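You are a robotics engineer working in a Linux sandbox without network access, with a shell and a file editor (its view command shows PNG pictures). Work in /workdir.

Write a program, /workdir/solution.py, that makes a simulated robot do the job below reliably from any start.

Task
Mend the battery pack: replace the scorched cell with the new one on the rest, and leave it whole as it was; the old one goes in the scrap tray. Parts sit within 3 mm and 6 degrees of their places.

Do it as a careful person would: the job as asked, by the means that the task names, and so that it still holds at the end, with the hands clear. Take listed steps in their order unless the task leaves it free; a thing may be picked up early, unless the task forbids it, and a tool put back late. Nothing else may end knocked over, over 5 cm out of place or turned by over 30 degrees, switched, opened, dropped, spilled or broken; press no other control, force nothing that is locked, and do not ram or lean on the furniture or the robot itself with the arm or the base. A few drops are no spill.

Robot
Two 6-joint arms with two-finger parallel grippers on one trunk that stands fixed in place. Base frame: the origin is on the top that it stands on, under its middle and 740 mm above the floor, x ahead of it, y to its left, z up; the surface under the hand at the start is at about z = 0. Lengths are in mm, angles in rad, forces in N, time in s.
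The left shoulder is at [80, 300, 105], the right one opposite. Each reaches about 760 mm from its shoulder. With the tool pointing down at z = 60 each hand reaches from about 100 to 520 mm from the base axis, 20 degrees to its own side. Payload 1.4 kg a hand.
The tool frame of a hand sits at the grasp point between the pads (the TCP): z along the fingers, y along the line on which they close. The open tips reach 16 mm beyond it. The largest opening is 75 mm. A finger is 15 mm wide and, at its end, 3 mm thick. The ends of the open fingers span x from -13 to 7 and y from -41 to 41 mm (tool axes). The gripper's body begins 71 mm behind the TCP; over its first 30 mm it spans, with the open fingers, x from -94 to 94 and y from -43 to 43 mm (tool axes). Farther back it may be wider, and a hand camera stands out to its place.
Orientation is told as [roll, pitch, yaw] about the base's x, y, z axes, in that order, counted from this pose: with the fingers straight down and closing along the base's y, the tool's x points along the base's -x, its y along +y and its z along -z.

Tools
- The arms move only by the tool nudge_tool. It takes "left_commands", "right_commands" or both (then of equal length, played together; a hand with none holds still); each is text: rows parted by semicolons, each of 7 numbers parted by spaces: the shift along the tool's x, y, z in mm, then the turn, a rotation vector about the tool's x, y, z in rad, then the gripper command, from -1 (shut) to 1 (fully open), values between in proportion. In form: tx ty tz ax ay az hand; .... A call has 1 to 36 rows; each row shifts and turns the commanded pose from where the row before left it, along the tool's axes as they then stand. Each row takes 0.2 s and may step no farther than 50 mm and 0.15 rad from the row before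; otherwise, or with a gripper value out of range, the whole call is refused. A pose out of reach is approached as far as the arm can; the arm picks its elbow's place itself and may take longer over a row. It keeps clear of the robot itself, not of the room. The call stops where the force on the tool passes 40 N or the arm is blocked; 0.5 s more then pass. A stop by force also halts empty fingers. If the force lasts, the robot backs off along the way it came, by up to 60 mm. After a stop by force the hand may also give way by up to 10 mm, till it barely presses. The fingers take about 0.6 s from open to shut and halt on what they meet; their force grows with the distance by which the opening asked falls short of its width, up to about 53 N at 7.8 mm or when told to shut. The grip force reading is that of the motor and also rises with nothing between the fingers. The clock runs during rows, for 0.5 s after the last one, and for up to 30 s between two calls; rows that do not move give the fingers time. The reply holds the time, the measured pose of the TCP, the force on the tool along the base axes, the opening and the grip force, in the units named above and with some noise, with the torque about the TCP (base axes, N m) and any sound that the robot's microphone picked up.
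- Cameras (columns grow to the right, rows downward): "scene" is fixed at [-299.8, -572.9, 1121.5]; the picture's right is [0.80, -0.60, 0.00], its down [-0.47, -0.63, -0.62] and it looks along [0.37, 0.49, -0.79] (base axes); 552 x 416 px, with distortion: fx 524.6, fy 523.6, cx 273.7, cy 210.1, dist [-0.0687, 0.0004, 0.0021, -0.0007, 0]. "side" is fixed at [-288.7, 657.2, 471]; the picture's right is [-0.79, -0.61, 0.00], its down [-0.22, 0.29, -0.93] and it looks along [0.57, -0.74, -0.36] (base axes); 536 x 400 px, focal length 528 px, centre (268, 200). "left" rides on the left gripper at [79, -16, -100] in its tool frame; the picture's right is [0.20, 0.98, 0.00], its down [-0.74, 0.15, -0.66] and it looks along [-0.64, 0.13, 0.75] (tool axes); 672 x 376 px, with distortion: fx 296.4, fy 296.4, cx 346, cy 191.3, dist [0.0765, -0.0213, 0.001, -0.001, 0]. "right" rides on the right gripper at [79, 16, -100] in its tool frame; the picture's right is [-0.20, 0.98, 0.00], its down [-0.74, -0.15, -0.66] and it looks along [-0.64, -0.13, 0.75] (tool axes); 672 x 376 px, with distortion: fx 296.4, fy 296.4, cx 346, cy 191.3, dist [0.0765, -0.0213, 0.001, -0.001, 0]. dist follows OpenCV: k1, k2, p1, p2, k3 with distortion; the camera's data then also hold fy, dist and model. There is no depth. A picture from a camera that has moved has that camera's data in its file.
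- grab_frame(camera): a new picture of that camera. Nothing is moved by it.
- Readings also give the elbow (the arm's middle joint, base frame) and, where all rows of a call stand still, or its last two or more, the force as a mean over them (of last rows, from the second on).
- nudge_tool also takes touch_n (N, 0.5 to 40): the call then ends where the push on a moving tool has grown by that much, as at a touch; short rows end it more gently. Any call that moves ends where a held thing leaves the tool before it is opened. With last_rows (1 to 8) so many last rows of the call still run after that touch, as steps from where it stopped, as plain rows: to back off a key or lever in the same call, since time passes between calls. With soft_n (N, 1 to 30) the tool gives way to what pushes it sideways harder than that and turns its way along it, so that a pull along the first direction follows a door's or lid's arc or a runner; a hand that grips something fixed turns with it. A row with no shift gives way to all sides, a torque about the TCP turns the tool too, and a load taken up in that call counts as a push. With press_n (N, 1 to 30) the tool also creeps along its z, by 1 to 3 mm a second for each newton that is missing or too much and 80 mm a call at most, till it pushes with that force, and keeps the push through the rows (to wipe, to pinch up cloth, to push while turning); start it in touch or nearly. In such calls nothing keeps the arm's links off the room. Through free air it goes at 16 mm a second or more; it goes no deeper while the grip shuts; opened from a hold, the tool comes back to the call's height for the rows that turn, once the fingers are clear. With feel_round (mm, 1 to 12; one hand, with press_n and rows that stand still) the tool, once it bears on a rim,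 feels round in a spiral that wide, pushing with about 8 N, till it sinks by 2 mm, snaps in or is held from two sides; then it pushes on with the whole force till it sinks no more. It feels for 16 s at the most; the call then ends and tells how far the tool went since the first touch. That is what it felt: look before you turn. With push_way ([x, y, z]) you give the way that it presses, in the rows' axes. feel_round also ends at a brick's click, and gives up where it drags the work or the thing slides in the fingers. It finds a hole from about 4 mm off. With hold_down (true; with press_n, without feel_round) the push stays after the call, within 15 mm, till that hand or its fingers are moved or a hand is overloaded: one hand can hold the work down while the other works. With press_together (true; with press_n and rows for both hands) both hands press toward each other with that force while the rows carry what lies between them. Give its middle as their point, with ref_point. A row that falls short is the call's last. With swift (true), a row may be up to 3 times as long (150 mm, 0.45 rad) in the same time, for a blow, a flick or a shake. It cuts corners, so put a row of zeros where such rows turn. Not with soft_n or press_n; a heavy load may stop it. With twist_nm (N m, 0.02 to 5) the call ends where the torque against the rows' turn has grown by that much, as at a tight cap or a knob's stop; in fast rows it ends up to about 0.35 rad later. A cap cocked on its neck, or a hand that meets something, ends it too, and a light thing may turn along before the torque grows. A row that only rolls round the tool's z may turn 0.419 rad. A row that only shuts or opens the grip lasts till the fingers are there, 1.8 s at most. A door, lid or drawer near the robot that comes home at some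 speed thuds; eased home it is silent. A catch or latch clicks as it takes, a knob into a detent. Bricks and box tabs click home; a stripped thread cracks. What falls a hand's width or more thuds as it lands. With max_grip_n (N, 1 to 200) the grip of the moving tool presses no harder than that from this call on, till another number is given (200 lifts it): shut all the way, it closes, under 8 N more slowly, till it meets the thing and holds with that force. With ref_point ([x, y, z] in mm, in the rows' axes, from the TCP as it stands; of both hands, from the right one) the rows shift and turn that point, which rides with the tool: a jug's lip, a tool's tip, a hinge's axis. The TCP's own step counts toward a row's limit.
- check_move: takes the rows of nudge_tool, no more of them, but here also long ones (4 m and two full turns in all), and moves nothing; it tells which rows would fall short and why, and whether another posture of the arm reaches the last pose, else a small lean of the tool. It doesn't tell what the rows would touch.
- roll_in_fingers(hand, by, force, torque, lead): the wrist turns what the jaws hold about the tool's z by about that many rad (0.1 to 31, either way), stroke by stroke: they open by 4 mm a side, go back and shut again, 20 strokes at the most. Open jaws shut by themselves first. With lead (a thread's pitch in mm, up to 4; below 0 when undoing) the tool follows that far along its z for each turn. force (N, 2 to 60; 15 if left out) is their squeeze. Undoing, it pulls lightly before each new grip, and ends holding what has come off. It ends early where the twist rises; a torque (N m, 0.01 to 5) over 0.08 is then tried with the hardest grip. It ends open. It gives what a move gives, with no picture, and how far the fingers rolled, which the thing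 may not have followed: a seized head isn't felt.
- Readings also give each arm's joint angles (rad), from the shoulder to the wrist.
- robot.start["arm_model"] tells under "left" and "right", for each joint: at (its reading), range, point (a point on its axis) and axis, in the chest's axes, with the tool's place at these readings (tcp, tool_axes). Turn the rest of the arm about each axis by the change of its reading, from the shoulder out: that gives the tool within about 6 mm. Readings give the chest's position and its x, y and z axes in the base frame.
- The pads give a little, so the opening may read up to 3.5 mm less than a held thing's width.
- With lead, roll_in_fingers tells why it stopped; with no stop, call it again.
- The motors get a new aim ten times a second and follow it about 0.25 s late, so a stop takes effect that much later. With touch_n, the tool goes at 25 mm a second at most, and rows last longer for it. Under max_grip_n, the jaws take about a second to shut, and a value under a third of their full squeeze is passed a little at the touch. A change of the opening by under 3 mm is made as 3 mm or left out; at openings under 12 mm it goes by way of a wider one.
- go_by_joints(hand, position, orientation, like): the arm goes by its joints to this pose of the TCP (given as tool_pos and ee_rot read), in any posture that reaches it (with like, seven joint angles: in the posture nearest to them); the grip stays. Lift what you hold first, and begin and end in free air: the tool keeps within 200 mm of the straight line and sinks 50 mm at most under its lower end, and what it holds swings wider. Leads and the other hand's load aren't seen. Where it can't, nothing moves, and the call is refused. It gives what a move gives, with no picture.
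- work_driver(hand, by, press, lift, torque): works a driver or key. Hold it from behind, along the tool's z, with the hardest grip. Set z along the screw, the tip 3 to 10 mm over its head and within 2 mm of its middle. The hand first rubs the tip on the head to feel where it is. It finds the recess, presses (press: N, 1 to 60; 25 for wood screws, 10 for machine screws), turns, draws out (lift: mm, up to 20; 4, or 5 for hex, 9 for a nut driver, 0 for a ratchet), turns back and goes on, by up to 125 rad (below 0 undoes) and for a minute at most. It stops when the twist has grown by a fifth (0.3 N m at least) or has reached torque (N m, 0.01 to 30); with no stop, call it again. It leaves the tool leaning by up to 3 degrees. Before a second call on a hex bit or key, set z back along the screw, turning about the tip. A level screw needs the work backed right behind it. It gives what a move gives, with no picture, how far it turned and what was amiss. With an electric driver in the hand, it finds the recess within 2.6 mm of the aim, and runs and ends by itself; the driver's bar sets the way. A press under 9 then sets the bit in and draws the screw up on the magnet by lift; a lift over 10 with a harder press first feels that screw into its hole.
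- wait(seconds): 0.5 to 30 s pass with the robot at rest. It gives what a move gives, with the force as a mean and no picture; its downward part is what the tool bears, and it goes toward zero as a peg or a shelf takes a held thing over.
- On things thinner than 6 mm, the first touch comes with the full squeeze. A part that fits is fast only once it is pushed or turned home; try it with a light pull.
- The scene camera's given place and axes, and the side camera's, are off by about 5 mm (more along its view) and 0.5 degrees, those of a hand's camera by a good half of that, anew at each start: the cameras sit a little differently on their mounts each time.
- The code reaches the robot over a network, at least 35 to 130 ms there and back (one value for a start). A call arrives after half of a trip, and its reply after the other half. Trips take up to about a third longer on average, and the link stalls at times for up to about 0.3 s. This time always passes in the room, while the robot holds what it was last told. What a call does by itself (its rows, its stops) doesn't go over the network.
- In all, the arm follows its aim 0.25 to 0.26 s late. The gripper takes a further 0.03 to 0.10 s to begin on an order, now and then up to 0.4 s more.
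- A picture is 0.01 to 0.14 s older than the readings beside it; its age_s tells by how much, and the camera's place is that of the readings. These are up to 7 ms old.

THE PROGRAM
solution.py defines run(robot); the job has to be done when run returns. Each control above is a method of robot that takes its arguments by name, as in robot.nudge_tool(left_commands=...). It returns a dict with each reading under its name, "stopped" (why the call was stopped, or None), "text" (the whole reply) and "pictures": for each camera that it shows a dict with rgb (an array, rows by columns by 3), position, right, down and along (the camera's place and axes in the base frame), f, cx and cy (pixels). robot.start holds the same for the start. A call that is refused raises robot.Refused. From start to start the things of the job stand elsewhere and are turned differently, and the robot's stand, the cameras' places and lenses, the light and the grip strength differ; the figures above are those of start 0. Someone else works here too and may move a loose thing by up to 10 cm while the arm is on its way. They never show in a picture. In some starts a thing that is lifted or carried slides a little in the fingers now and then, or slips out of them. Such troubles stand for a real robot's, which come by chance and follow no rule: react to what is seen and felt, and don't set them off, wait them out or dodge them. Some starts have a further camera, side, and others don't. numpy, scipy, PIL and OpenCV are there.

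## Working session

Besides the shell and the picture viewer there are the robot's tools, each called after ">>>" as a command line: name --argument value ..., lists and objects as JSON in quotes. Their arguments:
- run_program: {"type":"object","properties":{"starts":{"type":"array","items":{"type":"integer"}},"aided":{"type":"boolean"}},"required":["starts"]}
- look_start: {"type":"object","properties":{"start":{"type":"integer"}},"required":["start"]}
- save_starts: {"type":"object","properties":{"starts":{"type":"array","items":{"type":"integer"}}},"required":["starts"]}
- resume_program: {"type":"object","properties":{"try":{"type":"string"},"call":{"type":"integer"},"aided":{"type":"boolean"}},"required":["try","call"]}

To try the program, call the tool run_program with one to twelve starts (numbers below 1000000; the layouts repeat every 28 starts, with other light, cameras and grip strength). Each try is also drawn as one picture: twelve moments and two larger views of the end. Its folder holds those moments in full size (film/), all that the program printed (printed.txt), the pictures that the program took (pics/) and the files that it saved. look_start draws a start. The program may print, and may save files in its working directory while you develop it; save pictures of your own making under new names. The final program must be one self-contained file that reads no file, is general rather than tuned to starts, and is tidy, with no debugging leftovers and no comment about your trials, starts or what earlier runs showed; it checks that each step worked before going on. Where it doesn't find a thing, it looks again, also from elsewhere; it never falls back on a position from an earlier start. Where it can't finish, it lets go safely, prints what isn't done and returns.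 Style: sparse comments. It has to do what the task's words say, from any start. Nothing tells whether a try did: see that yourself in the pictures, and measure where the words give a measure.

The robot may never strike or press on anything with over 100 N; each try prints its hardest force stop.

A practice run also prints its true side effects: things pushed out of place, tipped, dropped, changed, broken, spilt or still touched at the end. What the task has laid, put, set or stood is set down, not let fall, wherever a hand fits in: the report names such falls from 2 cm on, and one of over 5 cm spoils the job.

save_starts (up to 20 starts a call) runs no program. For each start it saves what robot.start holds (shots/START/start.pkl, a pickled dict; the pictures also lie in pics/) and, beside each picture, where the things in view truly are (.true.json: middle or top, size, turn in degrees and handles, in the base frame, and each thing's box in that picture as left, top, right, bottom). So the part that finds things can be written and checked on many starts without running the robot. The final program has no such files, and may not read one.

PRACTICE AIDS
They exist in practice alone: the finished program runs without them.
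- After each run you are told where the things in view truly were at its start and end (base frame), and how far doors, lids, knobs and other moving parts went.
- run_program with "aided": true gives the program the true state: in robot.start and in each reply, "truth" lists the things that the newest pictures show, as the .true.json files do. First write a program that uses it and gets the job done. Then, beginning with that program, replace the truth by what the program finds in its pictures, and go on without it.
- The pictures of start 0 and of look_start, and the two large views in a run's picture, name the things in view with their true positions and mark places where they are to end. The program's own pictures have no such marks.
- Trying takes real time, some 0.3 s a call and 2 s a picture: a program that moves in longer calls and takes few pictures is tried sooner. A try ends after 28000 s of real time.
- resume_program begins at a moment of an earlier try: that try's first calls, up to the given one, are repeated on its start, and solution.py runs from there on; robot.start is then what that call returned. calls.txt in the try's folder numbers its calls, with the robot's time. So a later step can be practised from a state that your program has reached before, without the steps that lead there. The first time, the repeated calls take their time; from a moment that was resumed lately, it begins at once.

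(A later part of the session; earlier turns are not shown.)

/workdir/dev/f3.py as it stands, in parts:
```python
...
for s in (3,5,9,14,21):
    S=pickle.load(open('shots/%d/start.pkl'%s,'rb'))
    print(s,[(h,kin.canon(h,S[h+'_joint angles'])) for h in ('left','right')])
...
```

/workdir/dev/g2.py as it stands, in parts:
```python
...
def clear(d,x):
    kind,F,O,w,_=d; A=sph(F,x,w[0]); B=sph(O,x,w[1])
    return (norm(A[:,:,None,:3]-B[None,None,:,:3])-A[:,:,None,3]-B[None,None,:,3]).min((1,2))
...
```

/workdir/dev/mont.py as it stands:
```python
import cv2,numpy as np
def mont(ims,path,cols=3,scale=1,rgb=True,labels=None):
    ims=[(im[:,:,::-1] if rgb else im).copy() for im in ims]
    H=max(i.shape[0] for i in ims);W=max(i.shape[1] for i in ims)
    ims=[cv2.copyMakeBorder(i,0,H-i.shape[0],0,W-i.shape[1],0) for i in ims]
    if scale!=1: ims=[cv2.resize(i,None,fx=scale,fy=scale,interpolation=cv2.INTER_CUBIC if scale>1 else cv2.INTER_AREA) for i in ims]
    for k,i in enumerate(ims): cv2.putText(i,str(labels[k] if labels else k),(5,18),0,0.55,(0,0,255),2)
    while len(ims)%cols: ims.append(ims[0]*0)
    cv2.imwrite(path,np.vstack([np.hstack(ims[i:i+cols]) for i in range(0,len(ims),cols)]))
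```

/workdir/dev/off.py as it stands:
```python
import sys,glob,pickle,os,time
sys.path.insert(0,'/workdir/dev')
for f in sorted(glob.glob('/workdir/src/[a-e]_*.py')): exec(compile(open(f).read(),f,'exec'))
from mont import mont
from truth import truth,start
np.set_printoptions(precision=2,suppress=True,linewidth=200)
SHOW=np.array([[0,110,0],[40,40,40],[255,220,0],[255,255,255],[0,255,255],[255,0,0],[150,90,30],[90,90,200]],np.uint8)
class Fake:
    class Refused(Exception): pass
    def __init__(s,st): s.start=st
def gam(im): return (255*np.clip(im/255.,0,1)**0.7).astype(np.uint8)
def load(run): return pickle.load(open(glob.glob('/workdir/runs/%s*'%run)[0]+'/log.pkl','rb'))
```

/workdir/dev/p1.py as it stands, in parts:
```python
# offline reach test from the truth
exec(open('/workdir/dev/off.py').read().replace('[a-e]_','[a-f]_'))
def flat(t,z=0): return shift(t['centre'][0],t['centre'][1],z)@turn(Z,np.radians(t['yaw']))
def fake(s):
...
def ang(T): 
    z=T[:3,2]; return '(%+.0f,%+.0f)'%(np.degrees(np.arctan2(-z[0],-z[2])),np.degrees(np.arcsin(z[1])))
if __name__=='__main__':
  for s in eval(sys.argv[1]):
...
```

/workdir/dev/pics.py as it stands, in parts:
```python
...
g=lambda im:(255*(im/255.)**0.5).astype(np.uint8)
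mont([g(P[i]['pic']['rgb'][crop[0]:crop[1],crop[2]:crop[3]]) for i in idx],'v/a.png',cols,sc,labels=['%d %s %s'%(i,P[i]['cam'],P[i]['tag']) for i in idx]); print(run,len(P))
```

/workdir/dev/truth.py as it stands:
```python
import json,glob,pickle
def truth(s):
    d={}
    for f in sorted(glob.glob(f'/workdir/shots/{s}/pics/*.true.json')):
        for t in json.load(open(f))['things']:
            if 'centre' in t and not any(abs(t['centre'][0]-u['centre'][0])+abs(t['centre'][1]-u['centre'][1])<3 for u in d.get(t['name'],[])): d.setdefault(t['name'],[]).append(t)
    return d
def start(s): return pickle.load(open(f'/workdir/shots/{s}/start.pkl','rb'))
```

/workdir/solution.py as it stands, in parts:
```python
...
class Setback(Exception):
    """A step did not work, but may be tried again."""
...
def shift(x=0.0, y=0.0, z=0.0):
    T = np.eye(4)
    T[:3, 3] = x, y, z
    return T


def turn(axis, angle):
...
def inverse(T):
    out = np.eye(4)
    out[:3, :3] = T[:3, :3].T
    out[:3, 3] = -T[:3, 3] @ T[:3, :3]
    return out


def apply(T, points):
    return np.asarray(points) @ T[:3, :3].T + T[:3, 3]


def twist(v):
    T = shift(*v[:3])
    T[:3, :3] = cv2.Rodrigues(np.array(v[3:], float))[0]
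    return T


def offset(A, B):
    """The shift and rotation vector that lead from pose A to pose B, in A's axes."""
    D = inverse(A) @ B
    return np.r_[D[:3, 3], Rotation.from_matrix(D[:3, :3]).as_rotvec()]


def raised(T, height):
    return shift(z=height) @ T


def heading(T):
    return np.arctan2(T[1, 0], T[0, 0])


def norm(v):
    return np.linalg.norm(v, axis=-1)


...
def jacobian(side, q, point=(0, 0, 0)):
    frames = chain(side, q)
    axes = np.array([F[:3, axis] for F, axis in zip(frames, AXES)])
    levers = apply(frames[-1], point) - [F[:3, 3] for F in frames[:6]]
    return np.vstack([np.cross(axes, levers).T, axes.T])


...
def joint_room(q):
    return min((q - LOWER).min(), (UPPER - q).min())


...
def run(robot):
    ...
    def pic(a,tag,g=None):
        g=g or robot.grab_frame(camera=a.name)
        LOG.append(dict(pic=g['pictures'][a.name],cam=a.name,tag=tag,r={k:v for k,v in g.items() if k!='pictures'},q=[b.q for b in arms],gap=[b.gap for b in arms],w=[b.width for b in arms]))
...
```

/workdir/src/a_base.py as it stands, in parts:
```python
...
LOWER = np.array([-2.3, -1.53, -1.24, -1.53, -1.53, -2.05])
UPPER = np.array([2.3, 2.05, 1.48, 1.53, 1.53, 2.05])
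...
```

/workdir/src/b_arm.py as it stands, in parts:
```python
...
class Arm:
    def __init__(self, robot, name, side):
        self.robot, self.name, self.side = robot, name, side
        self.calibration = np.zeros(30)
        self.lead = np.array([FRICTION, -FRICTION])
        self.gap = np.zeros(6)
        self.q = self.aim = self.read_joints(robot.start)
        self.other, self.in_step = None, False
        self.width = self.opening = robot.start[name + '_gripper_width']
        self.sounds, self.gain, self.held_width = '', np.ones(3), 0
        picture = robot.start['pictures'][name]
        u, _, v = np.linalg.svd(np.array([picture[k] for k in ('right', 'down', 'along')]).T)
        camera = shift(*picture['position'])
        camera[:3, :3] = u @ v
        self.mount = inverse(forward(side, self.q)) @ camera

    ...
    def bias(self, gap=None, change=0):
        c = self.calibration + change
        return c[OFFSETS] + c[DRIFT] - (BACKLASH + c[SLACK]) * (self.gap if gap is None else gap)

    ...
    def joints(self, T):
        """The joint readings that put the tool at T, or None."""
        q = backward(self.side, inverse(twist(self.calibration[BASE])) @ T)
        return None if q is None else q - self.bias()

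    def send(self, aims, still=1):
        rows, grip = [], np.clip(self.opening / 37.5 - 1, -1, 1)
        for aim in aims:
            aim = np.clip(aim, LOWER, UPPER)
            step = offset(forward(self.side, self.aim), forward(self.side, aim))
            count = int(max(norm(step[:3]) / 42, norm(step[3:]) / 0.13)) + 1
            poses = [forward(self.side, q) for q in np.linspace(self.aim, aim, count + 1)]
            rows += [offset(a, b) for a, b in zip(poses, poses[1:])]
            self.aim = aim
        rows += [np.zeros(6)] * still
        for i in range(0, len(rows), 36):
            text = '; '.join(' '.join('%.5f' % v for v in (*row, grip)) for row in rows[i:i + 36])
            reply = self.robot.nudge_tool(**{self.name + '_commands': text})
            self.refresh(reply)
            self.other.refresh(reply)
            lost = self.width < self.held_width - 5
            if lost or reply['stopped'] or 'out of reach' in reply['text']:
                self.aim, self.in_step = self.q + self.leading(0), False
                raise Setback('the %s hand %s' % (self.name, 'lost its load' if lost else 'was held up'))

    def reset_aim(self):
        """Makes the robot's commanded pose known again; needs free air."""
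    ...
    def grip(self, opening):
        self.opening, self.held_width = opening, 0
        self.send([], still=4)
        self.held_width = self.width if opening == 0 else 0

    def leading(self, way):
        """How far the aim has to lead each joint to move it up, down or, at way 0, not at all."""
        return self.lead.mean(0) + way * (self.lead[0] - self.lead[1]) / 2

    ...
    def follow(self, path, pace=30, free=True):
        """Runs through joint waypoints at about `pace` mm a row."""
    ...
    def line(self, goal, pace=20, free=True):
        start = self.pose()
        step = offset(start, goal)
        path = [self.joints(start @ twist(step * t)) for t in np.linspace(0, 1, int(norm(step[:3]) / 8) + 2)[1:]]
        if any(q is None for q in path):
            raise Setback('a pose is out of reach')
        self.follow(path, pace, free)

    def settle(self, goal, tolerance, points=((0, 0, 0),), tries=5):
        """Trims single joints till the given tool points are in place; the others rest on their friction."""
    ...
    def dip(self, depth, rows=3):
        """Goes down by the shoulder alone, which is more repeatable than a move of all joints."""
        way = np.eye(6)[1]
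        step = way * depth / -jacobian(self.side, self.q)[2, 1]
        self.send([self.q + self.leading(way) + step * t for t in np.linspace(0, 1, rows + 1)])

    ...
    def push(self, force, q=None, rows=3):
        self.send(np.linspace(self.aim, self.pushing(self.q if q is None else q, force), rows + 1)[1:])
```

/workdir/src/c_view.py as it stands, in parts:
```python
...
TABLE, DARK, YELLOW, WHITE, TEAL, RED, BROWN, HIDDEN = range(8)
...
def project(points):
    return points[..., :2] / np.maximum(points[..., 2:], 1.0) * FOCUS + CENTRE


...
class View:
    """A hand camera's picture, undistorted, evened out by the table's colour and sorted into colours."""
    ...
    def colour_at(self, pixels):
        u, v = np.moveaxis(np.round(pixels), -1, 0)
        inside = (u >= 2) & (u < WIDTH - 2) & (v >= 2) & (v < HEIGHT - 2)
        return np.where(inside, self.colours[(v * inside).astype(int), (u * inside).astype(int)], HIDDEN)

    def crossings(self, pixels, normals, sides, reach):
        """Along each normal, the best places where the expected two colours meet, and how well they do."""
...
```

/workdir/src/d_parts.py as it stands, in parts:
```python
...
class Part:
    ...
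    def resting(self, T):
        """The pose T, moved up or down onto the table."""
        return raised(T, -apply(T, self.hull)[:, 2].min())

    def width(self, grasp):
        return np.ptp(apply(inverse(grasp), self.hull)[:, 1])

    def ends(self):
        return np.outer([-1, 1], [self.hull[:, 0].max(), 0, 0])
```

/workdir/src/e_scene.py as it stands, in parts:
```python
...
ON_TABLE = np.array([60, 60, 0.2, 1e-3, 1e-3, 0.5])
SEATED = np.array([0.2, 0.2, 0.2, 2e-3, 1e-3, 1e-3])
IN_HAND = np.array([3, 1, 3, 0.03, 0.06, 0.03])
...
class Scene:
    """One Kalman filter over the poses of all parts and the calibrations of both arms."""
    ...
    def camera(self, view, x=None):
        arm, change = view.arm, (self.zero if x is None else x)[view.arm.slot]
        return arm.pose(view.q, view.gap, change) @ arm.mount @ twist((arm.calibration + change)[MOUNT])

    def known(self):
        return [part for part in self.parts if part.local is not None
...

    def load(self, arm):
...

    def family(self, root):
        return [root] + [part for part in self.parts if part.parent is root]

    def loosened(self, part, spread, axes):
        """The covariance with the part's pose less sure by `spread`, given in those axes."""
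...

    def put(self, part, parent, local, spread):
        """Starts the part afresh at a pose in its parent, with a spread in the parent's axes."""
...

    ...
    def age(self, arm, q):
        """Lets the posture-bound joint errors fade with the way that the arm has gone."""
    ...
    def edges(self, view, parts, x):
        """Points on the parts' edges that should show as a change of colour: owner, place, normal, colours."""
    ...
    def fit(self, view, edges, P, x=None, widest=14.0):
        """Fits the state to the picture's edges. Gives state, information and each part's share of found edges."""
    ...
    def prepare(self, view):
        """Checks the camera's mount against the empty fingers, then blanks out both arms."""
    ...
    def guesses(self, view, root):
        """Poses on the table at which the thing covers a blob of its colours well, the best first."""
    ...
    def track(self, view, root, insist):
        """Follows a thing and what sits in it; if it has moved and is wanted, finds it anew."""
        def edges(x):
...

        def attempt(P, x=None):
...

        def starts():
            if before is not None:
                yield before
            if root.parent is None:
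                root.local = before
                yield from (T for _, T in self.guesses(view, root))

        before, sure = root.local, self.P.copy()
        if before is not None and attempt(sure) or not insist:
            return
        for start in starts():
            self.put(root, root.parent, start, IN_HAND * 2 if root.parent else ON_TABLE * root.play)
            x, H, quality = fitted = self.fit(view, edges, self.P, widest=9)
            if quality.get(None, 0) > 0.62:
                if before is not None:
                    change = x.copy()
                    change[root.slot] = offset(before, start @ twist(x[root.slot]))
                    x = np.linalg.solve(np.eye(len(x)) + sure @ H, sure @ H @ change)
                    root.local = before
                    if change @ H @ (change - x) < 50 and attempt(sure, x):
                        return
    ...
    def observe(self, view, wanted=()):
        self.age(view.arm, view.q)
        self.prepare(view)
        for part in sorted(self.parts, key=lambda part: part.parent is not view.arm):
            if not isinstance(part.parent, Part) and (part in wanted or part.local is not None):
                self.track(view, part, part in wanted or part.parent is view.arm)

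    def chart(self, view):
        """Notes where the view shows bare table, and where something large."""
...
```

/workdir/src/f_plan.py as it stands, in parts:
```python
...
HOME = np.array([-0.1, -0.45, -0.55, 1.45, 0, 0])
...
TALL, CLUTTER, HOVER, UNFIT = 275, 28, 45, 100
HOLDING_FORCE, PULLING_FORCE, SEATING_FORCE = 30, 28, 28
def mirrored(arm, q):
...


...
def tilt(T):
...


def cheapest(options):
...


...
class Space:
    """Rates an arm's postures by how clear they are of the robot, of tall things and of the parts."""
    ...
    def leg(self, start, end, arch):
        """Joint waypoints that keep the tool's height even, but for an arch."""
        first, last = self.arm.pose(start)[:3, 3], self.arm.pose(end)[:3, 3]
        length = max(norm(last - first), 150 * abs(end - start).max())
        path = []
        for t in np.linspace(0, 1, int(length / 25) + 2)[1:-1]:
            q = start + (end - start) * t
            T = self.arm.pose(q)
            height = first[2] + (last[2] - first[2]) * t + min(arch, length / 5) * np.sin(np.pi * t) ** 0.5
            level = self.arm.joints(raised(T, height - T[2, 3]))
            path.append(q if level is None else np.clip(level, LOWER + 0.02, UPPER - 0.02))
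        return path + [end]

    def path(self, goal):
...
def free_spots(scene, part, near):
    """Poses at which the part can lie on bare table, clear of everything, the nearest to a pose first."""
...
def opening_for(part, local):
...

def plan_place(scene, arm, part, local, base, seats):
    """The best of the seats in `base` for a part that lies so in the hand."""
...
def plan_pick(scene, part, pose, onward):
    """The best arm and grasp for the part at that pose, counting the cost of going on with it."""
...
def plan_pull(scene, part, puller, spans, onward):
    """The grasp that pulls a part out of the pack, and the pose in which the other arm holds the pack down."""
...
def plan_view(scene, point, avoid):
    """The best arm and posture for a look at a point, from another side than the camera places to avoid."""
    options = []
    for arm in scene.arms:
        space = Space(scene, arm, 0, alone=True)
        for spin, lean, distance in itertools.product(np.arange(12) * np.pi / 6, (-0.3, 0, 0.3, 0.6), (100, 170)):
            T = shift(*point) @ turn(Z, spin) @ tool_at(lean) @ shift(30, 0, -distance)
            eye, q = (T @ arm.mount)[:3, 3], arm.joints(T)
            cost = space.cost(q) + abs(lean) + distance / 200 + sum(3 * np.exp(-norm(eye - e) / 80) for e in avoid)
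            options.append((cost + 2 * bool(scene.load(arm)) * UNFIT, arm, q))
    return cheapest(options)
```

```bash
cd /workdir; python3 - <<'E'
p='src/f_plan.py'; s=open(p).read()
s=s.replace("""            options.append((cost + 2 * bool(scene.load(arm)) * UNFIT, arm, q))""","""            if cost < UNFIT and not scene.load(arm):
                options.append((cost + 0.2 * norm(q - arm.q), arm, q))""")
open(p,'w').write(s)
p='src/e_scene.py'; s=open(p).read()
old=s[s.index("        def starts():"):s.index("            x, H, quality = fitted = self.fit(view, edges, self.P, widest=9)")]
s=s.replace(old,'''        def starts():
            if before is not None:
                yield before, 2 * IN_HAND if root.parent else ON_TABLE * root.play
            if root.parent is None:
                root.local = before
                yield from ((T, ON_TABLE * root.play) for _, T in self.guesses(view, root))

        before, sure = root.local, self.P.copy()
        if before is not None and attempt(sure) or not insist:
            return
        for start, spread in starts():
            self.put(root, root.parent, start, spread)
''')
s=s.replace("""        self.prepare(view)
        for part in sorted""","""        self.prepare(view)
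        if self.load(view.arm):
            self.P = self.loosened(self.load(view.arm), IN_HAND / 3, view.arm.pose())
        for part in sorted""")
s=s.replace("""    def family(self, root):""","""    def root(self, part):
        return part.parent if isinstance(part.parent, Part) else part

    def shake(self, part, size):
        \"\"\"Allows for the part having slid on the table by about `size` mm.\"\"\"
        self.P = self.loosened(part, size * np.array([1, 1, 0, 0, 0, 0.01]), np.eye(4))

    def family(self, root):""")
open(p,'w').write(s)
E
cat > src/g_task.py <<'E'
# ---------------------------------------------------------------- the job

SURVEY = [(-0.15, 1.95), (0.25, 1.0), (0, -1.0), (0.1, -1.9)]
RELAY = 12
TRAY_SEATS = [(0, shift(z=13) @ turn(Z, angle)) for angle in np.arange(12) * np.pi / 6]


class Job:
    def __init__(self, robot):
        self.robot = robot
        self.arms = left, right = [Arm(robot, 'left', 1), Arm(robot, 'right', -1)]
        left.other, right.other = right, left
        self.scene = Scene(self.arms)
        self.done = set()

    # Looking

    def snapshot(self, arm):
        return View(self.robot.grab_frame(camera=arm.name)['pictures'][arm.name], arm)

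    def look(self, arm, part):
        view = self.snapshot(arm)
        self.scene.observe(view, [self.scene.root(part)])
        return view

    def confirm(self, arm, part):
        view, root = self.look(arm, part), self.scene.root(part)
        if root.seen is not view:
            root.seen = None
            raise Setback('the %s is not where it was' % root.name)

    def survey(self, wanted, pictures=None):
        """Looks all over the table from above."""
        scene = self.scene
        views = [View(pictures[arm.name], arm) for arm in self.arms if pictures]
        for arm in self.arms:
            self.go_home(arm)
        for arm in self.arms:
            for wrist in SURVEY:
                arm.follow([mirrored(arm, np.r_[-0.65, -0.25, -0.27, 1.48, wrist])], 40)
                views.append(self.snapshot(arm))
            self.go_home(arm)
        for view in views:
            scene.observe(view, [scene.shell] * (scene.shell in wanted))
        for view in views:
            scene.age(view.arm, view.q)
            for part in wanted:
                if part is not scene.shell:
                    scene.track(view, part, part.seen is None)
            scene.chart(view)

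    def view_of(self, point, eyes):
        """Looks at a point from a side other than those of the earlier looks."""
        cost, *plan = plan_view(self.scene, point, eyes)
        if cost > UNFIT:
            raise Setback('there is no place to look from')
        arm, q = plan
        self.go_home(arm.other)
        self.travel(arm, q)
        eyes.append((arm.pose() @ arm.mount)[:3, 3])
        return arm

    def find(self, part):
        part, eyes = self.scene.root(part), []
        while part.seen is None and part.local is not None and len(eyes) < 3:
            self.look(self.view_of(self.scene.pose(part)[:3, 3], eyes), part)
        if part.seen is None:
            self.survey([part])
        if part.seen is None:
            raise Setback('the %s is not to be seen' % part.name)

    def inspect(self):
        """Tells which bay holds the scorched cell, which way each cell points, and the connector's side."""
        scene, eyes = self.scene, []
        votes = np.zeros((len(BAYS) + 1, 3, HIDDEN + 1))

        def count(view, xs, ys, z):
            points = apply(inverse(scene.camera(view)) @ scene.pose(scene.shell), list(itertools.product(xs, ys, [z])))
            return np.bincount(view.colour_at(project(points)), minlength=HIDDEN + 1) / len(points)

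        for x in (0, 70, -70, 0):
            view = self.snapshot(self.view_of(apply(scene.pose(scene.shell), [x, 0, 12]), eyes))
            scene.observe(view)
            for i, bay in enumerate(BAYS):
                votes[i] += [count(view, bay[0, 3] + np.linspace(*span, 8), (-3, 0, 3), 20.5)
                             for span in ((-20, 20), (27, 31), (-31, -27))]
            votes[-1, 1:] += [count(view, range(-15, 16), (24 * s, 28 * s), 9.5) for s in (1, -1)]
            seen = votes[:-1, :, :HIDDEN].sum(2)
            teal = votes[:-1, 0, TEAL] / (seen[:, 0] + 0.01)
            ways = votes[:-1, 1, RED] / (seen[:, 1] + 0.01) - votes[:-1, 2, RED] / (seen[:, 2] + 0.01)
            if seen.min() < 0.5 or (teal < 0.3).sum() != 1 or abs(ways).min() < 0.3:
                continue
            for cell, i in zip([scene.old] + scene.cells, np.argsort(teal)):
                cell.seat = BAYS[i] @ turn(Z, np.pi * (ways[i] < 0))
                scene.put(cell, scene.shell, cell.seat, SEATED * [4, 1, 1, 1, 1, 1])
            scene.new.seat = scene.old.seat
            side = votes[-1, 1, YELLOW] - votes[-1, 2, YELLOW]
            if abs(side) > 0.1:
                scene.put(scene.plug, scene.shell, turn(Z, np.pi * (side < 0)), SEATED)
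            return scene.track(view, scene.shell, True)
        raise Setback('the scorched cell was not made out')

    # Moving

    def travel(self, arm, q):
        if q is None:
            raise Setback('a pose is out of reach')
        arm.follow(Space(self.scene, arm, max(arm.width, arm.opening)).path(q), 25 if self.scene.load(arm) else 38)

    def go_home(self, arm):
        if not arm.in_step:
            arm.reset_aim()
        if abs(arm.q - mirrored(arm, HOME)).max() > 0.1:
            arm.opening = 0
            self.travel(arm, mirrored(arm, HOME))

    def rise(self, arm, height=HOVER):
        while arm.joints(raised(arm.pose(), height)) is None and height > 10:
            height -= 8
        arm.line(raised(arm.pose(), height), 12, free=False)

    def hover(self, arm, part, tool, height=HOVER):
        """Brings the tool over its pose in the part's frame, following the part by sight."""
        for extra in (25 * (not self.scene.load(arm)), 0, 0, 0):
            goals = [arm.joints(raised(self.scene.pose(part) @ tool, height + z)) for z in (extra, 0)]
            self.travel(arm, goals[goals[0] is None or joint_room(goals[0]) < 0.03])
            self.confirm(arm, part)
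            goal = self.scene.pose(part) @ tool
            if Space(self.scene, arm, arm.width, self.scene.shell, True, part).work(goal) > UNFIT:
                raise Setback('the %s has to be reached another way' % part.name)
            error = offset(raised(goal, height + extra / 2), arm.pose())
            if norm(error[:3]) < 10 + extra / 2 and norm(error[3:]) < 0.1:
                return
        raise Setback('the hand did not come to rest over the %s' % part.name)

    def descend(self, arm, part, tool, height, tolerance):
        arm.line(raised(self.scene.pose(part) @ tool, height), 12)
        self.confirm(arm, part)
        goal = raised(self.scene.pose(part) @ tool, height)
        if norm(offset(arm.pose(), goal)[:3]) > 12:
            raise Setback('the %s has moved' % part.name)
        arm.settle(goal, tolerance)

    # Handling

    def grasp(self, arm, part, grasp, local):
        scene = self.scene
        arm.opening = opening_for(part, local)
        self.hover(arm, part, grasp)
        self.descend(arm, part, grasp, 22, 1.2)
        arm.line(scene.pose(part) @ grasp, 8)
        arm.settle(scene.pose(part) @ grasp, 1.5, tries=3)
        error = offset(scene.pose(part), arm.pose() @ inverse(grasp))
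        if norm(error[:3]) > 4:
            raise Setback('the fingers did not get round the %s' % part.name)
        arm.grip(0)
        if not -4 < arm.width - part.width(inverse(local)) < 2:
            arm.held_width = 0
            raise Setback('the fingers missed the %s' % part.name)
        scene.shake(scene.root(part), 1.5)
        error = offset(arm.pose() @ inverse(grasp), scene.pose(part))
        scene.put(part, arm, local @ twist(error * [1, 0, 1, 0, 1, 0]), IN_HAND / 2)

    def release(self, arm, parent, local, spread):
        part = self.scene.load(arm)
        arm.send([arm.q + arm.leading(0)])
        self.scene.put(part, parent, local, spread)
        arm.grip(min(arm.width + 14, 75))
        self.rise(arm)

    def goal_cost(self, arm, part, local, base, seats):
        return min(plan_place(self.scene, arm, part, local, base, seats)[0], RELAY) if seats else 0

    def pick(self, part, base=None, seats=()):
        """Takes a loose part, if possible so that it can go straight to one of the seats."""
        self.find(part)
        cost, *plan = plan_pick(self.scene, part, self.scene.pose(part),
                                lambda arm, local: self.goal_cost(arm, part, local, base, seats))
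        if cost > UNFIT:
            part.seen = None
            raise Setback('the %s is out of reach' % part.name)
        self.go_home(plan[0].other)
        self.grasp(plan[0], part, *plan[1:])
        self.rise(plan[0])

    def hold_down(self, arm, hold):
        pack, arm.opening = self.scene.shell, 0
        self.hover(arm, pack, hold)
        self.descend(arm, pack, hold, 12, 1.2)
        goal = self.scene.pose(pack) @ hold
        arm.line(raised(goal, -2), 6, free=False)
        arm.push(-HOLDING_FORCE, rows=5)
        if norm(arm.pose()[:3, 3] - goal[:3, 3]) > 10:
            raise Setback('the holding fingers slid off')

    def pull_out(self, part, spans, base=None, seats=()):
        """One hand holds the pack down while the other pulls the part out of its seat."""
        scene = self.scene
        self.find(scene.shell)
        cost, *plan = cheapest(plan_pull(scene, part, arm, spans,
                                         lambda hand, local: self.goal_cost(hand, part, local, base, seats) / 6)
                               for arm in self.arms)
        if cost > UNFIT:
            raise Setback('both hands do not fit in at the %s' % part.name)
        puller, grasp, local, hold = plan
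        self.go_home(puller)
        self.hold_down(puller.other, hold)
        self.grasp(puller, part, grasp, local)
        q, start, puller.sounds = puller.q, puller.pose()[2, 3], ''
        for force in np.linspace(0, PULLING_FORCE, 8)[2:]:
            puller.push(force, q, 2)
            if puller.pose()[2, 3] > start + 8:
                break
        else:
            self.release(puller, scene.shell, part.seat, 3 * SEATED)
            raise Setback('the %s sits too tight' % part.name)
        self.rise(puller, max(start + HOVER - puller.pose()[2, 3], 5))
        puller.other.push(0)
        self.rise(puller.other)
        scene.shake(scene.shell, 3)
        self.look(puller.other, scene.shell)
        self.go_home(puller.other)

    def lay_down(self, arm, base, seat):
        """Sets the held part down on the table or in the tray."""
        scene, part = self.scene, self.scene.load(arm)
        if base:
            self.hover(arm, base, seat @ inverse(part.local))
        else:
            self.travel(arm, arm.joints(raised(seat @ inverse(part.local), HOVER)))
            self.look(arm, part)
        goal = scene.pose(base) @ seat @ inverse(part.local)
        arm.line(raised(goal, 8), 10)
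        arm.settle(raised(goal, 8), 2.5, apply(part.local, part.ends()), 3)
        arm.line(raised(goal, -5), 5, free=False)
        error = offset(scene.pose(base) @ seat, scene.pose(part))
        if error[2] > 7:
            raise Setback('something lies under the %s' % part.name)
        self.release(arm, None, scene.pose(base) @ seat @ twist(error * [1, 1, 0, 0, 0, 1]),
                     ON_TABLE * part.play * [0.05, 0.05, 1, 1, 1, 0.1])
        self.look(arm, part)

    def park(self, part, base=None, seats=()):
        """Lays the held part on bare table, from where it can go on to one of the seats."""
        scene, arm = self.scene, part.parent
        space, options = Space(scene, arm, arm.width + 14, alone=True), []
        near = scene.pose(part)
        if seats:
            near = shift(330) @ turn(Z, heading(near))
        for cost, spot in free_spots(scene, part, near)[:2000]:
            if len(options) == 40:
                break
            cost += space.work(spot @ inverse(part.local))
            if cost < UNFIT:
                options.append((cost, spot))
        if seats:
            options = [(cost + plan_pick(scene, part, spot, lambda hand, local: self.goal_cost(hand, part, local, base, seats))[0], spot)
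                       for cost, spot in options]
        cost, *spot = cheapest(options)
        if cost > UNFIT:
            raise Setback('there is no room to put the %s down' % part.name)
        self.lay_down(arm, None, *spot)

    def fetch(self, part, base, seats):
        """Gets the part into a hand that can take it to a seat, by way of the table if need be."""
        for _ in range(4):
            if part.parent not in self.arms:
                self.find(base)
                self.pick(part, base, seats)
            cost, *seat = plan_place(self.scene, part.parent, part, part.local, base, seats)
            if cost < RELAY:
                return part.parent, *seat
            self.park(part, base, seats)
        raise Setback('no grasp takes the %s to its place' % part.name)

    def lower(self, arm, part, seat, entry, clearance):
        """Lowers the held part so that it is exactly over its seat at the height where it enters."""
        goal = self.scene.pose(self.scene.shell) @ seat @ inverse(part.local)
        q = arm.joints(raised(goal, entry))
        if q is None:
            raise Setback('a pose is out of reach')
        q[1] += clearance / jacobian(arm.side, q)[2, 1]
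        arm.line(arm.pose(q), 10)
        arm.settle(arm.pose(q), 0.5, apply(part.local, part.ends()), 8)
        arm.dip(clearance + 4, 4)

    def misfit(self, part, seat):
        """How far the part's ends are from their places in the pack."""
        pose = inverse(self.scene.pose(self.scene.shell) @ seat) @ self.scene.pose(part)
        return apply(pose, part.ends()) - part.ends()

    def press_in(self, arm, part, seat, force):
        goal = self.scene.pose(self.scene.shell) @ seat @ inverse(part.local)
        arm.sounds = ''
        arm.line(goal, 4, free=False)
        q = arm.q
        for share in (0.4, 0.7, 1):
            if not arm.sounds:
                arm.push(-force * share, q, 2)
        arm.push(-3)
        self.scene.shake(self.scene.shell, 1)

    # Steps

    def unclip(self, clip):
        self.pull_out(clip, [(-76, 76, 25)])

    def take_out_old_cell(self):
        scene = self.scene
        spans = [(cell.seat[0, 3] - 22, cell.seat[0, 3] + 22, 21) for cell in scene.cells]
        self.pull_out(scene.old, spans, scene.tray, TRAY_SEATS)

    def scrap_old_cell(self):
        scene = self.scene
        arm, seat = self.fetch(scene.old, scene.tray, TRAY_SEATS)
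        self.lay_down(arm, scene.tray, seat)
        self.done.add(scene.old)

    def insert_new_cell(self):
        scene, cell = self.scene, self.scene.new
        arm, seat = self.fetch(cell, scene.shell, [(0, cell.seat)])
        self.hover(arm, scene.shell, seat @ inverse(cell.local))
        self.descend(arm, scene.shell, seat @ inverse(cell.local), 22, 2)
        self.lower(arm, cell, seat, 12, 7)
        self.press_in(arm, cell, seat, SEATING_FORCE)
        self.look(arm, scene.shell)
        if self.misfit(cell, seat)[:, 2].max() > 2.5:
            raise Setback('the new cell did not go home')
        self.release(arm, scene.shell, seat, SEATED * [4, 1, 4, 1, 10, 1])
        self.done.add(cell)

    def close_lid(self):
        scene, lid = self.scene, self.scene.lid
        arm, seat = self.fetch(lid, scene.shell, [(0, lid.seat)])
        space = Space(scene, arm, arm.width, alone=True)
        asides = [shift(y=y) @ seat @ inverse(lid.local) for y in (-45, 45)]
        _, aside = cheapest((space.work(scene.pose(scene.shell) @ T) + 3 * (T @ arm.mount)[1, 3] * np.sign(T[1, 3]) / 45, T) for T in asides)
        self.hover(arm, scene.shell, aside, 35)
        arm.line(raised(scene.pose(scene.shell) @ seat @ inverse(lid.local), 30), 12)
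        self.lower(arm, lid, seat, 8, 10)
        self.press_in(arm, lid, seat, 8)
        self.look(arm, lid)
        if self.misfit(lid, seat)[:, 2].max() > 2.2:
            raise Setback('the lid did not go on')
        self.release(arm, scene.shell, seat, SEATED)
        self.done.add(lid)

    def clip_on(self, clip):
        scene = self.scene
        turned = heading(inverse(scene.pose(scene.shell)) @ scene.pose(clip))
        seats = [(1 - np.cos(turned + flip), clip.seat @ turn(Z, flip)) for flip in (0, np.pi)]
        arm, seat = self.fetch(clip, scene.shell, seats)
        self.hover(arm, scene.shell, seat @ inverse(clip.local))
        self.lower(arm, clip, seat, 22, 7)
        self.descend(arm, scene.shell, seat @ inverse(clip.local), 8, 0.8)
        self.press_in(arm, clip, seat, SEATING_FORCE)
        if not arm.sounds:
            raise Setback('a clip did not snap home')
        self.release(arm, scene.shell, seat, SEATED * 3)
        self.done.add(clip)

    def next_step(self):
        """What is to be done next, in words and as a function; None when all is done."""
        scene = self.scene
        held = next((part for part in scene.parts if part.parent in self.arms), None)
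        if scene.new not in self.done:
            if held in [scene.lid] + scene.clips:
                return 'put the %s aside' % held.name, lambda: self.park(held)
            for clip in scene.clips:
                if clip.parent is scene.shell:
                    return 'take off a clip', lambda: self.unclip(clip)
            if scene.lid.parent is scene.shell:
                return 'take off the lid', lambda: self.pick(scene.lid)
            if scene.old.seat is None:
                return 'find the scorched cell', self.inspect
            if scene.old.parent is scene.shell:
                return 'take out the scorched cell', self.take_out_old_cell
            if scene.old not in self.done:
                return 'lay the scorched cell in the tray', self.scrap_old_cell
            return 'put in the new cell', self.insert_new_cell
        if scene.lid not in self.done:
            return 'put on the lid', self.close_lid
        for clip in sorted(scene.clips, key=lambda clip: clip is not held):
            if clip not in self.done:
                return 'put on a clip', lambda: self.clip_on(clip)

    def recover(self):
        """After a setback: notes what was lost, and brings both hands up into free air."""
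        scene = self.scene
        for arm in sorted(self.arms, key=lambda arm: not scene.load(arm)):
            part = scene.load(arm)
            if part and arm.width < arm.held_width - 5:
                T = scene.pose(part)
                scene.put(part, None, part.resting(shift(*T[:3, 3]) @ turn(Z, heading(T))), ON_TABLE * part.play)
                arm.held_width = 0
            try:
                if not scene.load(arm) and arm.opening == 0 and arm.width > 5:
                    arm.grip(min(arm.width + 14, 75))
                low = HOVER + 25 - arm.pose()[2, 3]
                if low > 5:
                    self.rise(arm, low)
            except Setback:
                pass
            if not arm.in_step:
                arm.reset_aim()
        if scene.shell.local is not None:
            scene.shake(scene.shell, 3)

    def run(self):
        scene = self.scene
        self.survey([scene.shell, scene.tray, scene.new], self.robot.start['pictures'])
        self.work()

    def work(self):
        setbacks = 0
        while (step := self.next_step()) and setbacks < 8:
            try:
                step[1]()
            except Setback as setback:
                print('Trying again to %s: %s.' % (step[0], setback))
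                setbacks += 1
                self.recover()
        for arm in self.arms:
            self.go_home(arm)
        print('Not done: %s.' % step[0] if step else 'The pack is mended.')


def run(robot):
    Job(robot).run()
E
cat > dev/tail.py <<'E'


# ======== debug tail
import pickle, time, copy, glob, traceback, io
RESUME = None
class Spy:
    def __init__(s, robot): s.r = robot; s.start = robot.start; s.Refused = robot.Refused; s.n = 0; s.t = 0; s.log = []; s.truth = None
    def __getattr__(s, k):
        if k.startswith('__') or k == 'r': raise AttributeError(k)
        def call(**kw):
            s.n += 1; out = getattr(s.r, k)(**kw); s.t = out.get('t', s.t)
            if out.get('truth'): s.truth = out['truth']
            if out.get('stopped') or out.get('heard') or 'out of reach' in out['text']: note('  !', k, out.get('stopped'), out.get('heard'), 'REACH' * ('out of reach' in out['text']))
            s.log.append((s.n, k, kw, {a: b for a, b in out.items() if a not in ('pictures',)}))
            if k == 'grab_frame': s.pic = out['pictures'][kw['camera']]
            return out
        return call
NOTES = []
def note(*a): NOTES.append('%3d %5.1f ' % (SPY.n, SPY.t) + ' '.join(str(x) for x in a))
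def freeze(job):
    class P(pickle.Pickler):
        def persistent_id(s, o): return 'robot' if isinstance(o, Spy) else ('view' if isinstance(o, View) else None)
        def reducer_override(s, o):
            return (str, ('CLASS' + o.__name__,)) if False else NotImplemented
    def plain(o, memo):
        if id(o) in memo: return ('ref', memo[id(o)])
        if isinstance(o, (Spy, View)): return ('x', type(o).__name__)
        if isinstance(o, (Job, Scene, Arm, Part)):
            memo[id(o)] = k = len(memo); return ('obj', k, type(o).__name__, {a: plain(b, memo) for a, b in vars(o).items() if a not in ('solids', 'hull', 'rests', 'marks', 'play', 'blur', 'depth')})
        if isinstance(o, (list, set)): return (type(o).__name__, [plain(x, memo) for x in o])
        if isinstance(o, dict): return ('dict', [(plain(a, memo), plain(b, memo)) for a, b in o.items()])
        return ('v', copy.deepcopy(o))
    return plain(job, {})
def thaw(data, job, robot):
    objs = {}; arms = iter(job.arms); sc = job.scene
    def which(name, d):
        if name == 'Job': return job
        if name == 'Scene': return sc
        if name == 'Arm': return job.arms[d['name'][1] == 'right']
        return next(p for p in sc.parts if p.slot == d['slot'][1])
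    def un(t):
        if t[0] == 'ref': return objs[t[1]]
        if t[0] == 'x': return robot if t[1] == 'Spy' else 'view'
        if t[0] == 'obj':
            objs[t[1]] = o = which(t[2], t[3])
            for a, b in t[3].items(): setattr(o, a, un(b))
            return o
        if t[0] in ('list', 'set'): return {'list': list, 'set': set}[t[0]](un(x) for x in t[1])
        if t[0] == 'dict': return {un(a): un(b) for a, b in t[1]}
        return t[1]
    return un(data)
def overlay(S, v, sc=1.3):
    im = cv2.resize((255 * np.clip(v.rgb / 255., 0, 1) ** 0.7).astype(np.uint8), None, fx=sc, fy=sc, interpolation=cv2.INTER_CUBIC)
    o, p, n, sd = S.edges(v, S.known(), S.zero)
    if len(o):
        pl, s = v.crossings(project(p), n, sd, 4); ok = ((abs(pl) < 1.3) & (s > .2)).any(1)
        for u, k in zip(project(p), ok): cv2.circle(im, tuple(np.round(((u + .5) * sc - .5) * 8).astype(int)), 7, (0, 0, 255) if k else (255, 0, 255), -1, cv2.LINE_AA, 3)
    return im
def brief(x):
    if isinstance(x, (Part, Arm)): return x.name
    if isinstance(x, np.ndarray) and x.shape == (4, 4): return 'T(%.0f,%.0f,%.0f|%.0f,t%.0f)' % (*x[:3, 3], np.degrees(heading(x)), min(np.degrees(tilt(x)), 180 - np.degrees(tilt(x))))
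    if isinstance(x, (int, float)): return '%.4g' % x
    return '.'
def traced(cls, name, after=None):
    f = getattr(cls, name)
    def g(s, *a, **k):
        if not after: note(name, *map(brief, a))
        out = f(s, *a, **k)
        if after: after(s, out, *a)
        return out
    setattr(cls, name, g)
def instrument():
    for n in 'survey find inspect hover descend grasp release pick hold_down pull_out lay_down park lower press_in recover'.split():
        if hasattr(Job, n): traced(Job, n)
    traced(Job, 'misfit', lambda s, out, *a: note('  misfit', out.ravel().round(1)))
    traced(Arm, 'settle', lambda s, out, goal, *a: note('  settle', out, (s.pose() - goal)[:3, 3].round(1), np.degrees(offset(goal, s.pose())[3:]).round(1)))
    traced(Arm, 'push', lambda s, out, f, *a: note('  push', s.name[0], round(f), s.pose()[:3, 3].round(1), 'F', np.round(SPY.log[-1][3][s.name + '_force']), 'other z %.1f' % s.other.pose()[2, 3], np.round(SPY.log[-1][3][s.other.name + '_force'])))
    traced(Arm, 'grip', lambda s, out, o: note('  grip', s.name[0], round(o), s.width))
    look, step, accept, snap = Job.look, Job.next_step, Scene.accept, Job.snapshot
    Q = []
    def acc(s, view, fitted, P):
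        if not any(isinstance(k, Arm) for k in fitted[2]): Q.append('%s %.2f' % ('+'.join(k.name[:4] for k in s.parts if k in fitted[2]), fitted[2].get(None, 0)))
        return accept(s, view, fitted, P)
    def snap2(s, arm):
        v = snap(s, arm); pickle.dump((freeze(s), arm.name, SPY.pic, SPY.truth), open('look_%03d.pkl' % SPY.n, 'wb')); return v
    def look2(s, arm, part):
        S = s.scene; Q.clear(); root = S.root(part); rel = lambda: inverse(arm.pose()) @ S.pose(root) if root.local is not None else np.eye(4)
        before = rel(); t = time.process_time(); v = look(s, arm, part); d = offset(before, rel())
        note('  look', arm.name[0], root.name, 'OK' if root.seen is v else 'MISS', d[:3].round(1), np.degrees(d[3:]).round(1), '; '.join(Q), '%.1fs' % (time.process_time() - t))
        im = overlay(S, v); cv2.putText(im, '%d %s %s' % (SPY.n, root.name, 'OK' if root.seen is v else 'MISS'), (8, 22), 0, .7, (255, 255, 0), 2); cv2.imwrite('ov_%03d.jpg' % SPY.n, im[..., ::-1])
        return v
    def step2(s):
        out = step(s); note('STEP', out and out[0]); pickle.dump(freeze(s), open('step_%03d.pkl' % SPY.n, 'wb')); return out
    Job.look, Job.next_step, Scene.accept, Job.snapshot = look2, step2, acc, snap2
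    init = Setback.__init__
    Setback.__init__ = lambda s, *a: (note('SETBACK', *a), init(s, *a))[1]
def run(robot):
    global SPY
    np.set_printoptions(precision=2, suppress=True, linewidth=200)
    SPY = Spy(robot); instrument()
    try:
        if RESUME:
            folder, SPY.n = RESUME; SPY.start = pickle.load(open('/workdir/runs/%s/start.pkl' % folder, 'rb'))
            job = Job(SPY); thaw(pickle.load(open('/workdir/runs/%s/step_%03d.pkl' % RESUME, 'rb')), job, SPY)
            pickle.dump(SPY.start, open('start.pkl', 'wb')); job.work()
        else:
            pickle.dump(robot.start, open('start.pkl', 'wb')); Job(SPY).run()
    except Exception:
        print(traceback.format_exc()[-900:])
    finally:
        open('notes.txt', 'w').write('\n'.join(NOTES) + '\n'); pickle.dump(SPY.log, open('calls.pkl', 'wb'))
E
cat > build.sh <<'E'
#!/bin/bash
# usage: build.sh [final | resume FOLDER CALL]
cd /workdir; cat src/[a-g]_*.py > solution.py
if [ "$1" != final ]; then cat dev/tail.py >> solution.py; fi
if [ "$1" = resume ]; then sed -i "s/^RESUME = None/RESUME = ('$2', $3)/" solution.py; fi
python3 -m py_compile solution.py && wc -l solution.py
E
chmod +x build.sh; ./build.sh; df -h /workdir | tail -1; python3 --version; tail -c 200 src/c_view.py | cat -A | tail -4;  tail -c 100 src/b_arm.py | cat -A | tail -4
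```

```text
1621 solution.py
/dev/vda        252G  2.1G   80G   3% /
Python 3.13.15
        best = np.argsort(-score, 1)[:, :4]$
        return np.take_along_axis(places, best, 1), np.take_along_axis(score, best, 1)$
$
$
  self.send(np.linspace(self.aim, self.pushing(self.q if q is None else q, force), rows + 1)[1:])$
$
$
```

```bash
cd /workdir; cat > dev/p2.py <<'E'
# kinematic dry run of the task logic
exec(open('/workdir/dev/p1.py').read().split("if __name__")[0].replace("exec(open('/workdir/dev/off.py').read().replace('[a-e]_','[a-f]_'))","exec(open('/workdir/dev/off.py').read().replace('[a-e]_','[a-g]_'))"))
import traceback
ROWS=[0]; LOG=[]
def follow(s,path,pace=30,free=True):
    P=[s.pose(q)[:3,3] for q in [s.q]+list(path)]; ROWS[0]+=norm(np.diff(P,axis=0)).sum()/pace+6; s.q=path[-1].copy(); s.width=s.held_width or s.opening
Arm.follow=follow
Arm.send=lambda s,*a,**k:None
Arm.settle=lambda s,*a,**k:True
def dip(s,d,rows=3): s.q=s.q+np.eye(6)[1]*d/-jacobian(s.side,s.q)[2,1]
Arm.dip=dip
def push(s,f,q=None,rows=3):
    if f>14: s.q=s.joints(raised(s.pose(),9))
    if f<-20: s.sounds='snap'
Arm.push=push
def grip(s,o): s.opening=o; s.width=o or s.expect; s.held_width=0 if o else s.width
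Arm.grip=grip
Arm.reset_aim=lambda s:setattr(s,'in_step',True)
g0=Job.grasp
def grasp(s,arm,part,g,l): arm.expect=part.width(inverse(l))-1; LOG.append('%s:%s%s'%(part.name[:3],arm.name[0],ang(g))); g0(s,arm,part,g,l)
Job.grasp=grasp
l0=Job.lay_down
def lay(s,arm,base,seat): LOG.append('>%.0f,%.0f'%tuple((s.scene.pose(base)@seat)[:2,3])); l0(s,arm,base,seat)
Job.lay_down=lay
def look(s,arm,part): s.scene.root(part).seen=1; return 1
Job.look=look
def inspect(s):
    S=s.scene; s.view_of(S.pose(S.shell)[:3,3],[]); order=list(RNG.permutation(4)); f=np.pi*RNG.integers(2)
    for c,i in zip([S.old]+S.cells,order): c.seat=BAYS[i]@turn(Z,f); S.put(c,S.shell,c.seat,SEATED)
    S.new.seat=S.old.seat
Job.inspect=inspect
Job.survey=lambda s,*a:None
p0=Space.path
def path(s,goal):
    t=time.time(); p=p0(s,goal); w=max(s.cost(q) for q in p)
    if time.time()-t>.5 or w>2.5: LOG.append('[path %.1fs %.1f]'%(time.time()-t,w))
    return p
Space.path=path
for s in eval(sys.argv[1]):
    RNG=np.random.default_rng(s+(int(sys.argv[2]) if len(sys.argv)>2 else 0)); S=fake(s); J=Job(Fake(start(s))); J.scene,J.arms=S,S.arms; LOG.clear(); ROWS[0]=0; t=time.time()
    for p in S.parts: p.seen=1
    try: J.work()
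    except Exception: print(traceback.format_exc()[-700:])
    print(s,'%.0fs cpu, %.0fs moving'%(time.time()-t,ROWS[0]*.2),' '.join(LOG))
E
python3 dev/p2.py "[1,0,5]"
```

```text
                      ~~~~~~~~~~~^^^^^^
  File "/workdir/src/g_task.py", line 306, in unclip
    self.pull_out(clip, [(-76, 76, 25)])
    ~~~~~~~~~~~~~^^^^^^^^^^^^^^^^^^^^^^^
  File "/workdir/src/g_task.py", line 207, in pull_out
    self.hold_down(puller.other, hold)
    ~~~~~~~~~~~~~~^^^^^^^^^^^^^^^^^^^^
  File "/workdir/src/g_task.py", line 188, in hold_down
    self.hover(arm, pack, hold)
    ~~~~~~~~~~^^^^^^^^^^^^^^^^^
  File "/workdir/src/g_task.py", line 126, in hover
    self.travel(arm, goals[goals[0] is None or joint_room(goals[0]) < 0.03])
                     ~~~~~^^^^^^^^^^^^^^^^^^^^^^^^^^^^^^^^^^^^^^^^^^^^^^^^^
TypeError: list indices must be integers or slices, not numpy.bool

1 4s cpu, 0s moving 
                      ~~~~~~~~~~~^^^^^^
  File "/workdir/src/g_task.py", line 306, in unclip
    self.pull_out(clip, [(-76, 76, 25)])
    ~~~~~~~~~~~~~^^^^^^^^^^^^^^^^^^^^^^^
  File "/workdir/src/g_task.py", line 207, in pull_out
    self.hold_down(puller.other, hold)
    ~~~~~~~~~~~~~~^^^^^^^^^^^^^^^^^^^^
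  File "/workdir/src/g_task.py", line 188, in hold_down
    self.hover(arm, pack, hold)
    ~~~~~~~~~~^^^^^^^^^^^^^^^^^
  File "/workdir/src/g_task.py", line 126, in hover
    self.travel(arm, goals[goals[0] is None or joint_room(goals[0]) < 0.03])
                     ~~~~~^^^^^^^^^^^^^^^^^^^^^^^^^^^^^^^^^^^^^^^^^^^^^^^^^
TypeError: list indices must be integers or slices, not numpy.bool

0 3s cpu, 0s moving 
                      ~~~~~~~~~~~^^^^^^
  File "/workdir/src/g_task.py", line 306, in unclip
    self.pull_out(clip, [(-76, 76, 25)])
    ~~~~~~~~~~~~~^^^^^^^^^^^^^^^^^^^^^^^
  File "/workdir/src/g_task.py", line 207, in pull_out
    self.hold_down(puller.other, hold)
    ~~~~~~~~~~~~~~^^^^^^^^^^^^^^^^^^^^
  File "/workdir/src/g_task.py", line 188, in hold_down
    self.hover(arm, pack, hold)
    ~~~~~~~~~~^^^^^^^^^^^^^^^^^
  File "/workdir/src/g_task.py", line 126, in hover
    self.travel(arm, goals[goals[0] is None or joint_room(goals[0]) < 0.03])
                     ~~~~~^^^^^^^^^^^^^^^^^^^^^^^^^^^^^^^^^^^^^^^^^^^^^^^^^
TypeError: list indices must be integers or slices, not numpy.bool

5 1s cpu, 0s moving 
```

```bash
cd /workdir; python3 - <<'E'
p='src/b_arm.py'; s=open(p).read()
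s=s.replace("return None if q is None else q - self.bias()","return None if q is None or joint_room(q - self.bias()) < 0 else q - self.bias()")
open(p,'w').write(s)
p='src/f_plan.py'; s=open(p).read()
s=s.replace("path.append(q if level is None else np.clip(level, LOWER + 0.02, UPPER - 0.02))","path.append(q if level is None else level)")
open(p,'w').write(s)
p='src/g_task.py'; s=open(p).read()
s=s.replace("""            goals = [arm.joints(raised(self.scene.pose(part) @ tool, height + z)) for z in (extra, 0)]
            self.travel(arm, goals[goals[0] is None or joint_room(goals[0]) < 0.03])
""","""            high, low = (arm.joints(raised(self.scene.pose(part) @ tool, height + z)) for z in (extra, 0))
            self.travel(arm, low if high is None else high)
""")
open(p,'w').write(s)
E
python3 dev/p2.py "[1,0,5]"
```

```text
Trying again to take off a clip: the left arm has no clear way.
The pack is mended.
1 20s cpu, 210s moving cli:l(-24,+0) >230,110 cli:r(-0,+0) >190,-150 [path 0.0s 157.6] [path 0.0s 157.3] lid:r(-0,+0) >490,-390 [path 1.1s 1.1] sco:r(+8,+0) [path 0.8s 0.9] >286,-288 new:l(+24,+0) lid:r(-8,+0) cli:r(+8,+0) cli:r(+0,+0) [path 0.5s 0.5]
The pack is mended.
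0 16s cpu, 214s moving cli:l(-16,+0) >230,110 cli:r(+40,+0) >290,10 lid:l(+8,+0) >370,370 [path 1.2s 1.1] sco:r(+32,+0) >300,-164 new:l(+8,+0) lid:l(+8,+0) cli:l(-8,+0) cli:r(+8,+0)
Trying again to take off a clip: the right arm has no clear way.
The pack is mended.
5 10s cpu, 191s moving cli:l(+16,+0) >370,350 cli:l(+40,+0) [path 1.2s 1.3] >250,370 lid:l(+8,+0) >250,150 [path 0.7s 1.0] sco:l(-40,+0) [path 0.7s 1.0] >218,37 new:l(-0,+17) lid:l(+8,+0) cli:l(+24,+0) cli:l(+0,+0)
```

```bash
cd /workdir; cat > /tmp/q.py <<'E'
src=open('/workdir/dev/p2.py').read()
a,b=src.split("for s in eval(sys.argv[1]):")
exec(a)
c0=crowding
def dbg(s,q):
    global crowding
    crowding=lambda g:(print('      gaps',np.round(g)),c0(g))[1]; r=s.cost(q); crowding=c0; return r
p1=Space.path
def path(s,goal):
    try:
        p=p1(s,goal)
        if max(s.cost(q) for q in p)<50: return p
    except Setback: p=None
    print('PATH',s.arm.name,p is not None,s.arm.q,goal); dbg(s,s.arm.q); dbg(s,goal); print('   ',np.round([s.cost(q) for q in s.leg(s.arm.q,goal,40)],1))
    if p is None: raise Setback('x')
    return p
Space.path=path
exec("for s in eval(sys.argv[1]):"+b)
E
python3 /tmp/q.py "[1,5]"
```

```text
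PATH left False [-1.34  0.55 -0.08  0.91  0.71  0.43] [-0.1  -0.45 -0.55  1.45  0.    0.  ]
      gaps [ 40.  37.  38. 127.  92.   9.]
      gaps [100. 267. 145. 295.  12. 299.]
    [115.4 137.9 125.5 133.5 136.9 123.3 109.6   0.3   0.1   0.1   0.1   0.1   0.1   0.1   0.1   0.2   0.2   0.3   0.5   0.4]
Trying again to take off a clip: x.
PATH right True [ 0.62  0.28  0.16  1.13 -0.    1.23] [ 0.65 -0.23  0.69  1.11 -0.    1.26]
      gaps [ 22.  19. 161.  70.  60.   6.]
      gaps [ 83.  17.  85. 126.  63. -56.]
    [106.5 124.9 138.1 137.1 144.9 157.6]
PATH left True [-1.34  0.55 -0.08  0.91  0.71  0.43] [-0.1  -0.45 -0.55  1.45  0.    0.  ]
      gaps [ 40.  37.  38. 127.  92. -56.]
      gaps [100. 267. 145. 295.  12. 324.]
    [139.6 157.3 154.9 126.1   0.4   0.1   0.1   0.1   0.1   0.1   0.1   0.1   0.1   0.1   0.1   0.2   0.2   0.3   0.5   0.4]
The pack is mended.
1 17s cpu, 210s moving cli:l(-24,+0) >230,110 cli:r(-0,+0) >190,-150 [path 0.0s 157.6] [path 0.0s 157.3] lid:r(-0,+0) >490,-390 [path 0.8s 1.1] sco:r(+8,+0) [path 0.7s 0.9] >286,-288 new:l(+24,+0) lid:r(-8,+0) cli:r(+8,+0) cli:r(+0,+0) [path 0.6s 0.5]
PATH right False [ 0.91  0.78 -0.01 -0.38 -0.14  1.54] [ 0.1  -0.45 -0.55  1.45 -0.   -0.  ]
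      gaps [ 37.  33. 102.  32.  76.   4.]
      gaps [100. 267. 145. 287.  12. 480.]
    [119.2 135.3 122.9 117.8 125.5 132.2 142.7 143.8 124.8 128.4 126.7 112.3   1.7   0.9   0.4   0.2   0.1   0.1   0.    0.    0.    0.    0.    0.    0.    0.2   0.4]
Trying again to take off a clip: x.
The pack is mended.
5 9s cpu, 191s moving cli:l(+16,+0) >370,350 cli:l(+40,+0) [path 0.8s 1.3] >250,370 lid:l(+8,+0) >250,150 [path 0.7s 1.0] sco:l(-40,+0) >218,37 new:l(-0,+17) lid:l(+8,+0) cli:l(+24,+0) cli:l(+0,+0)
```

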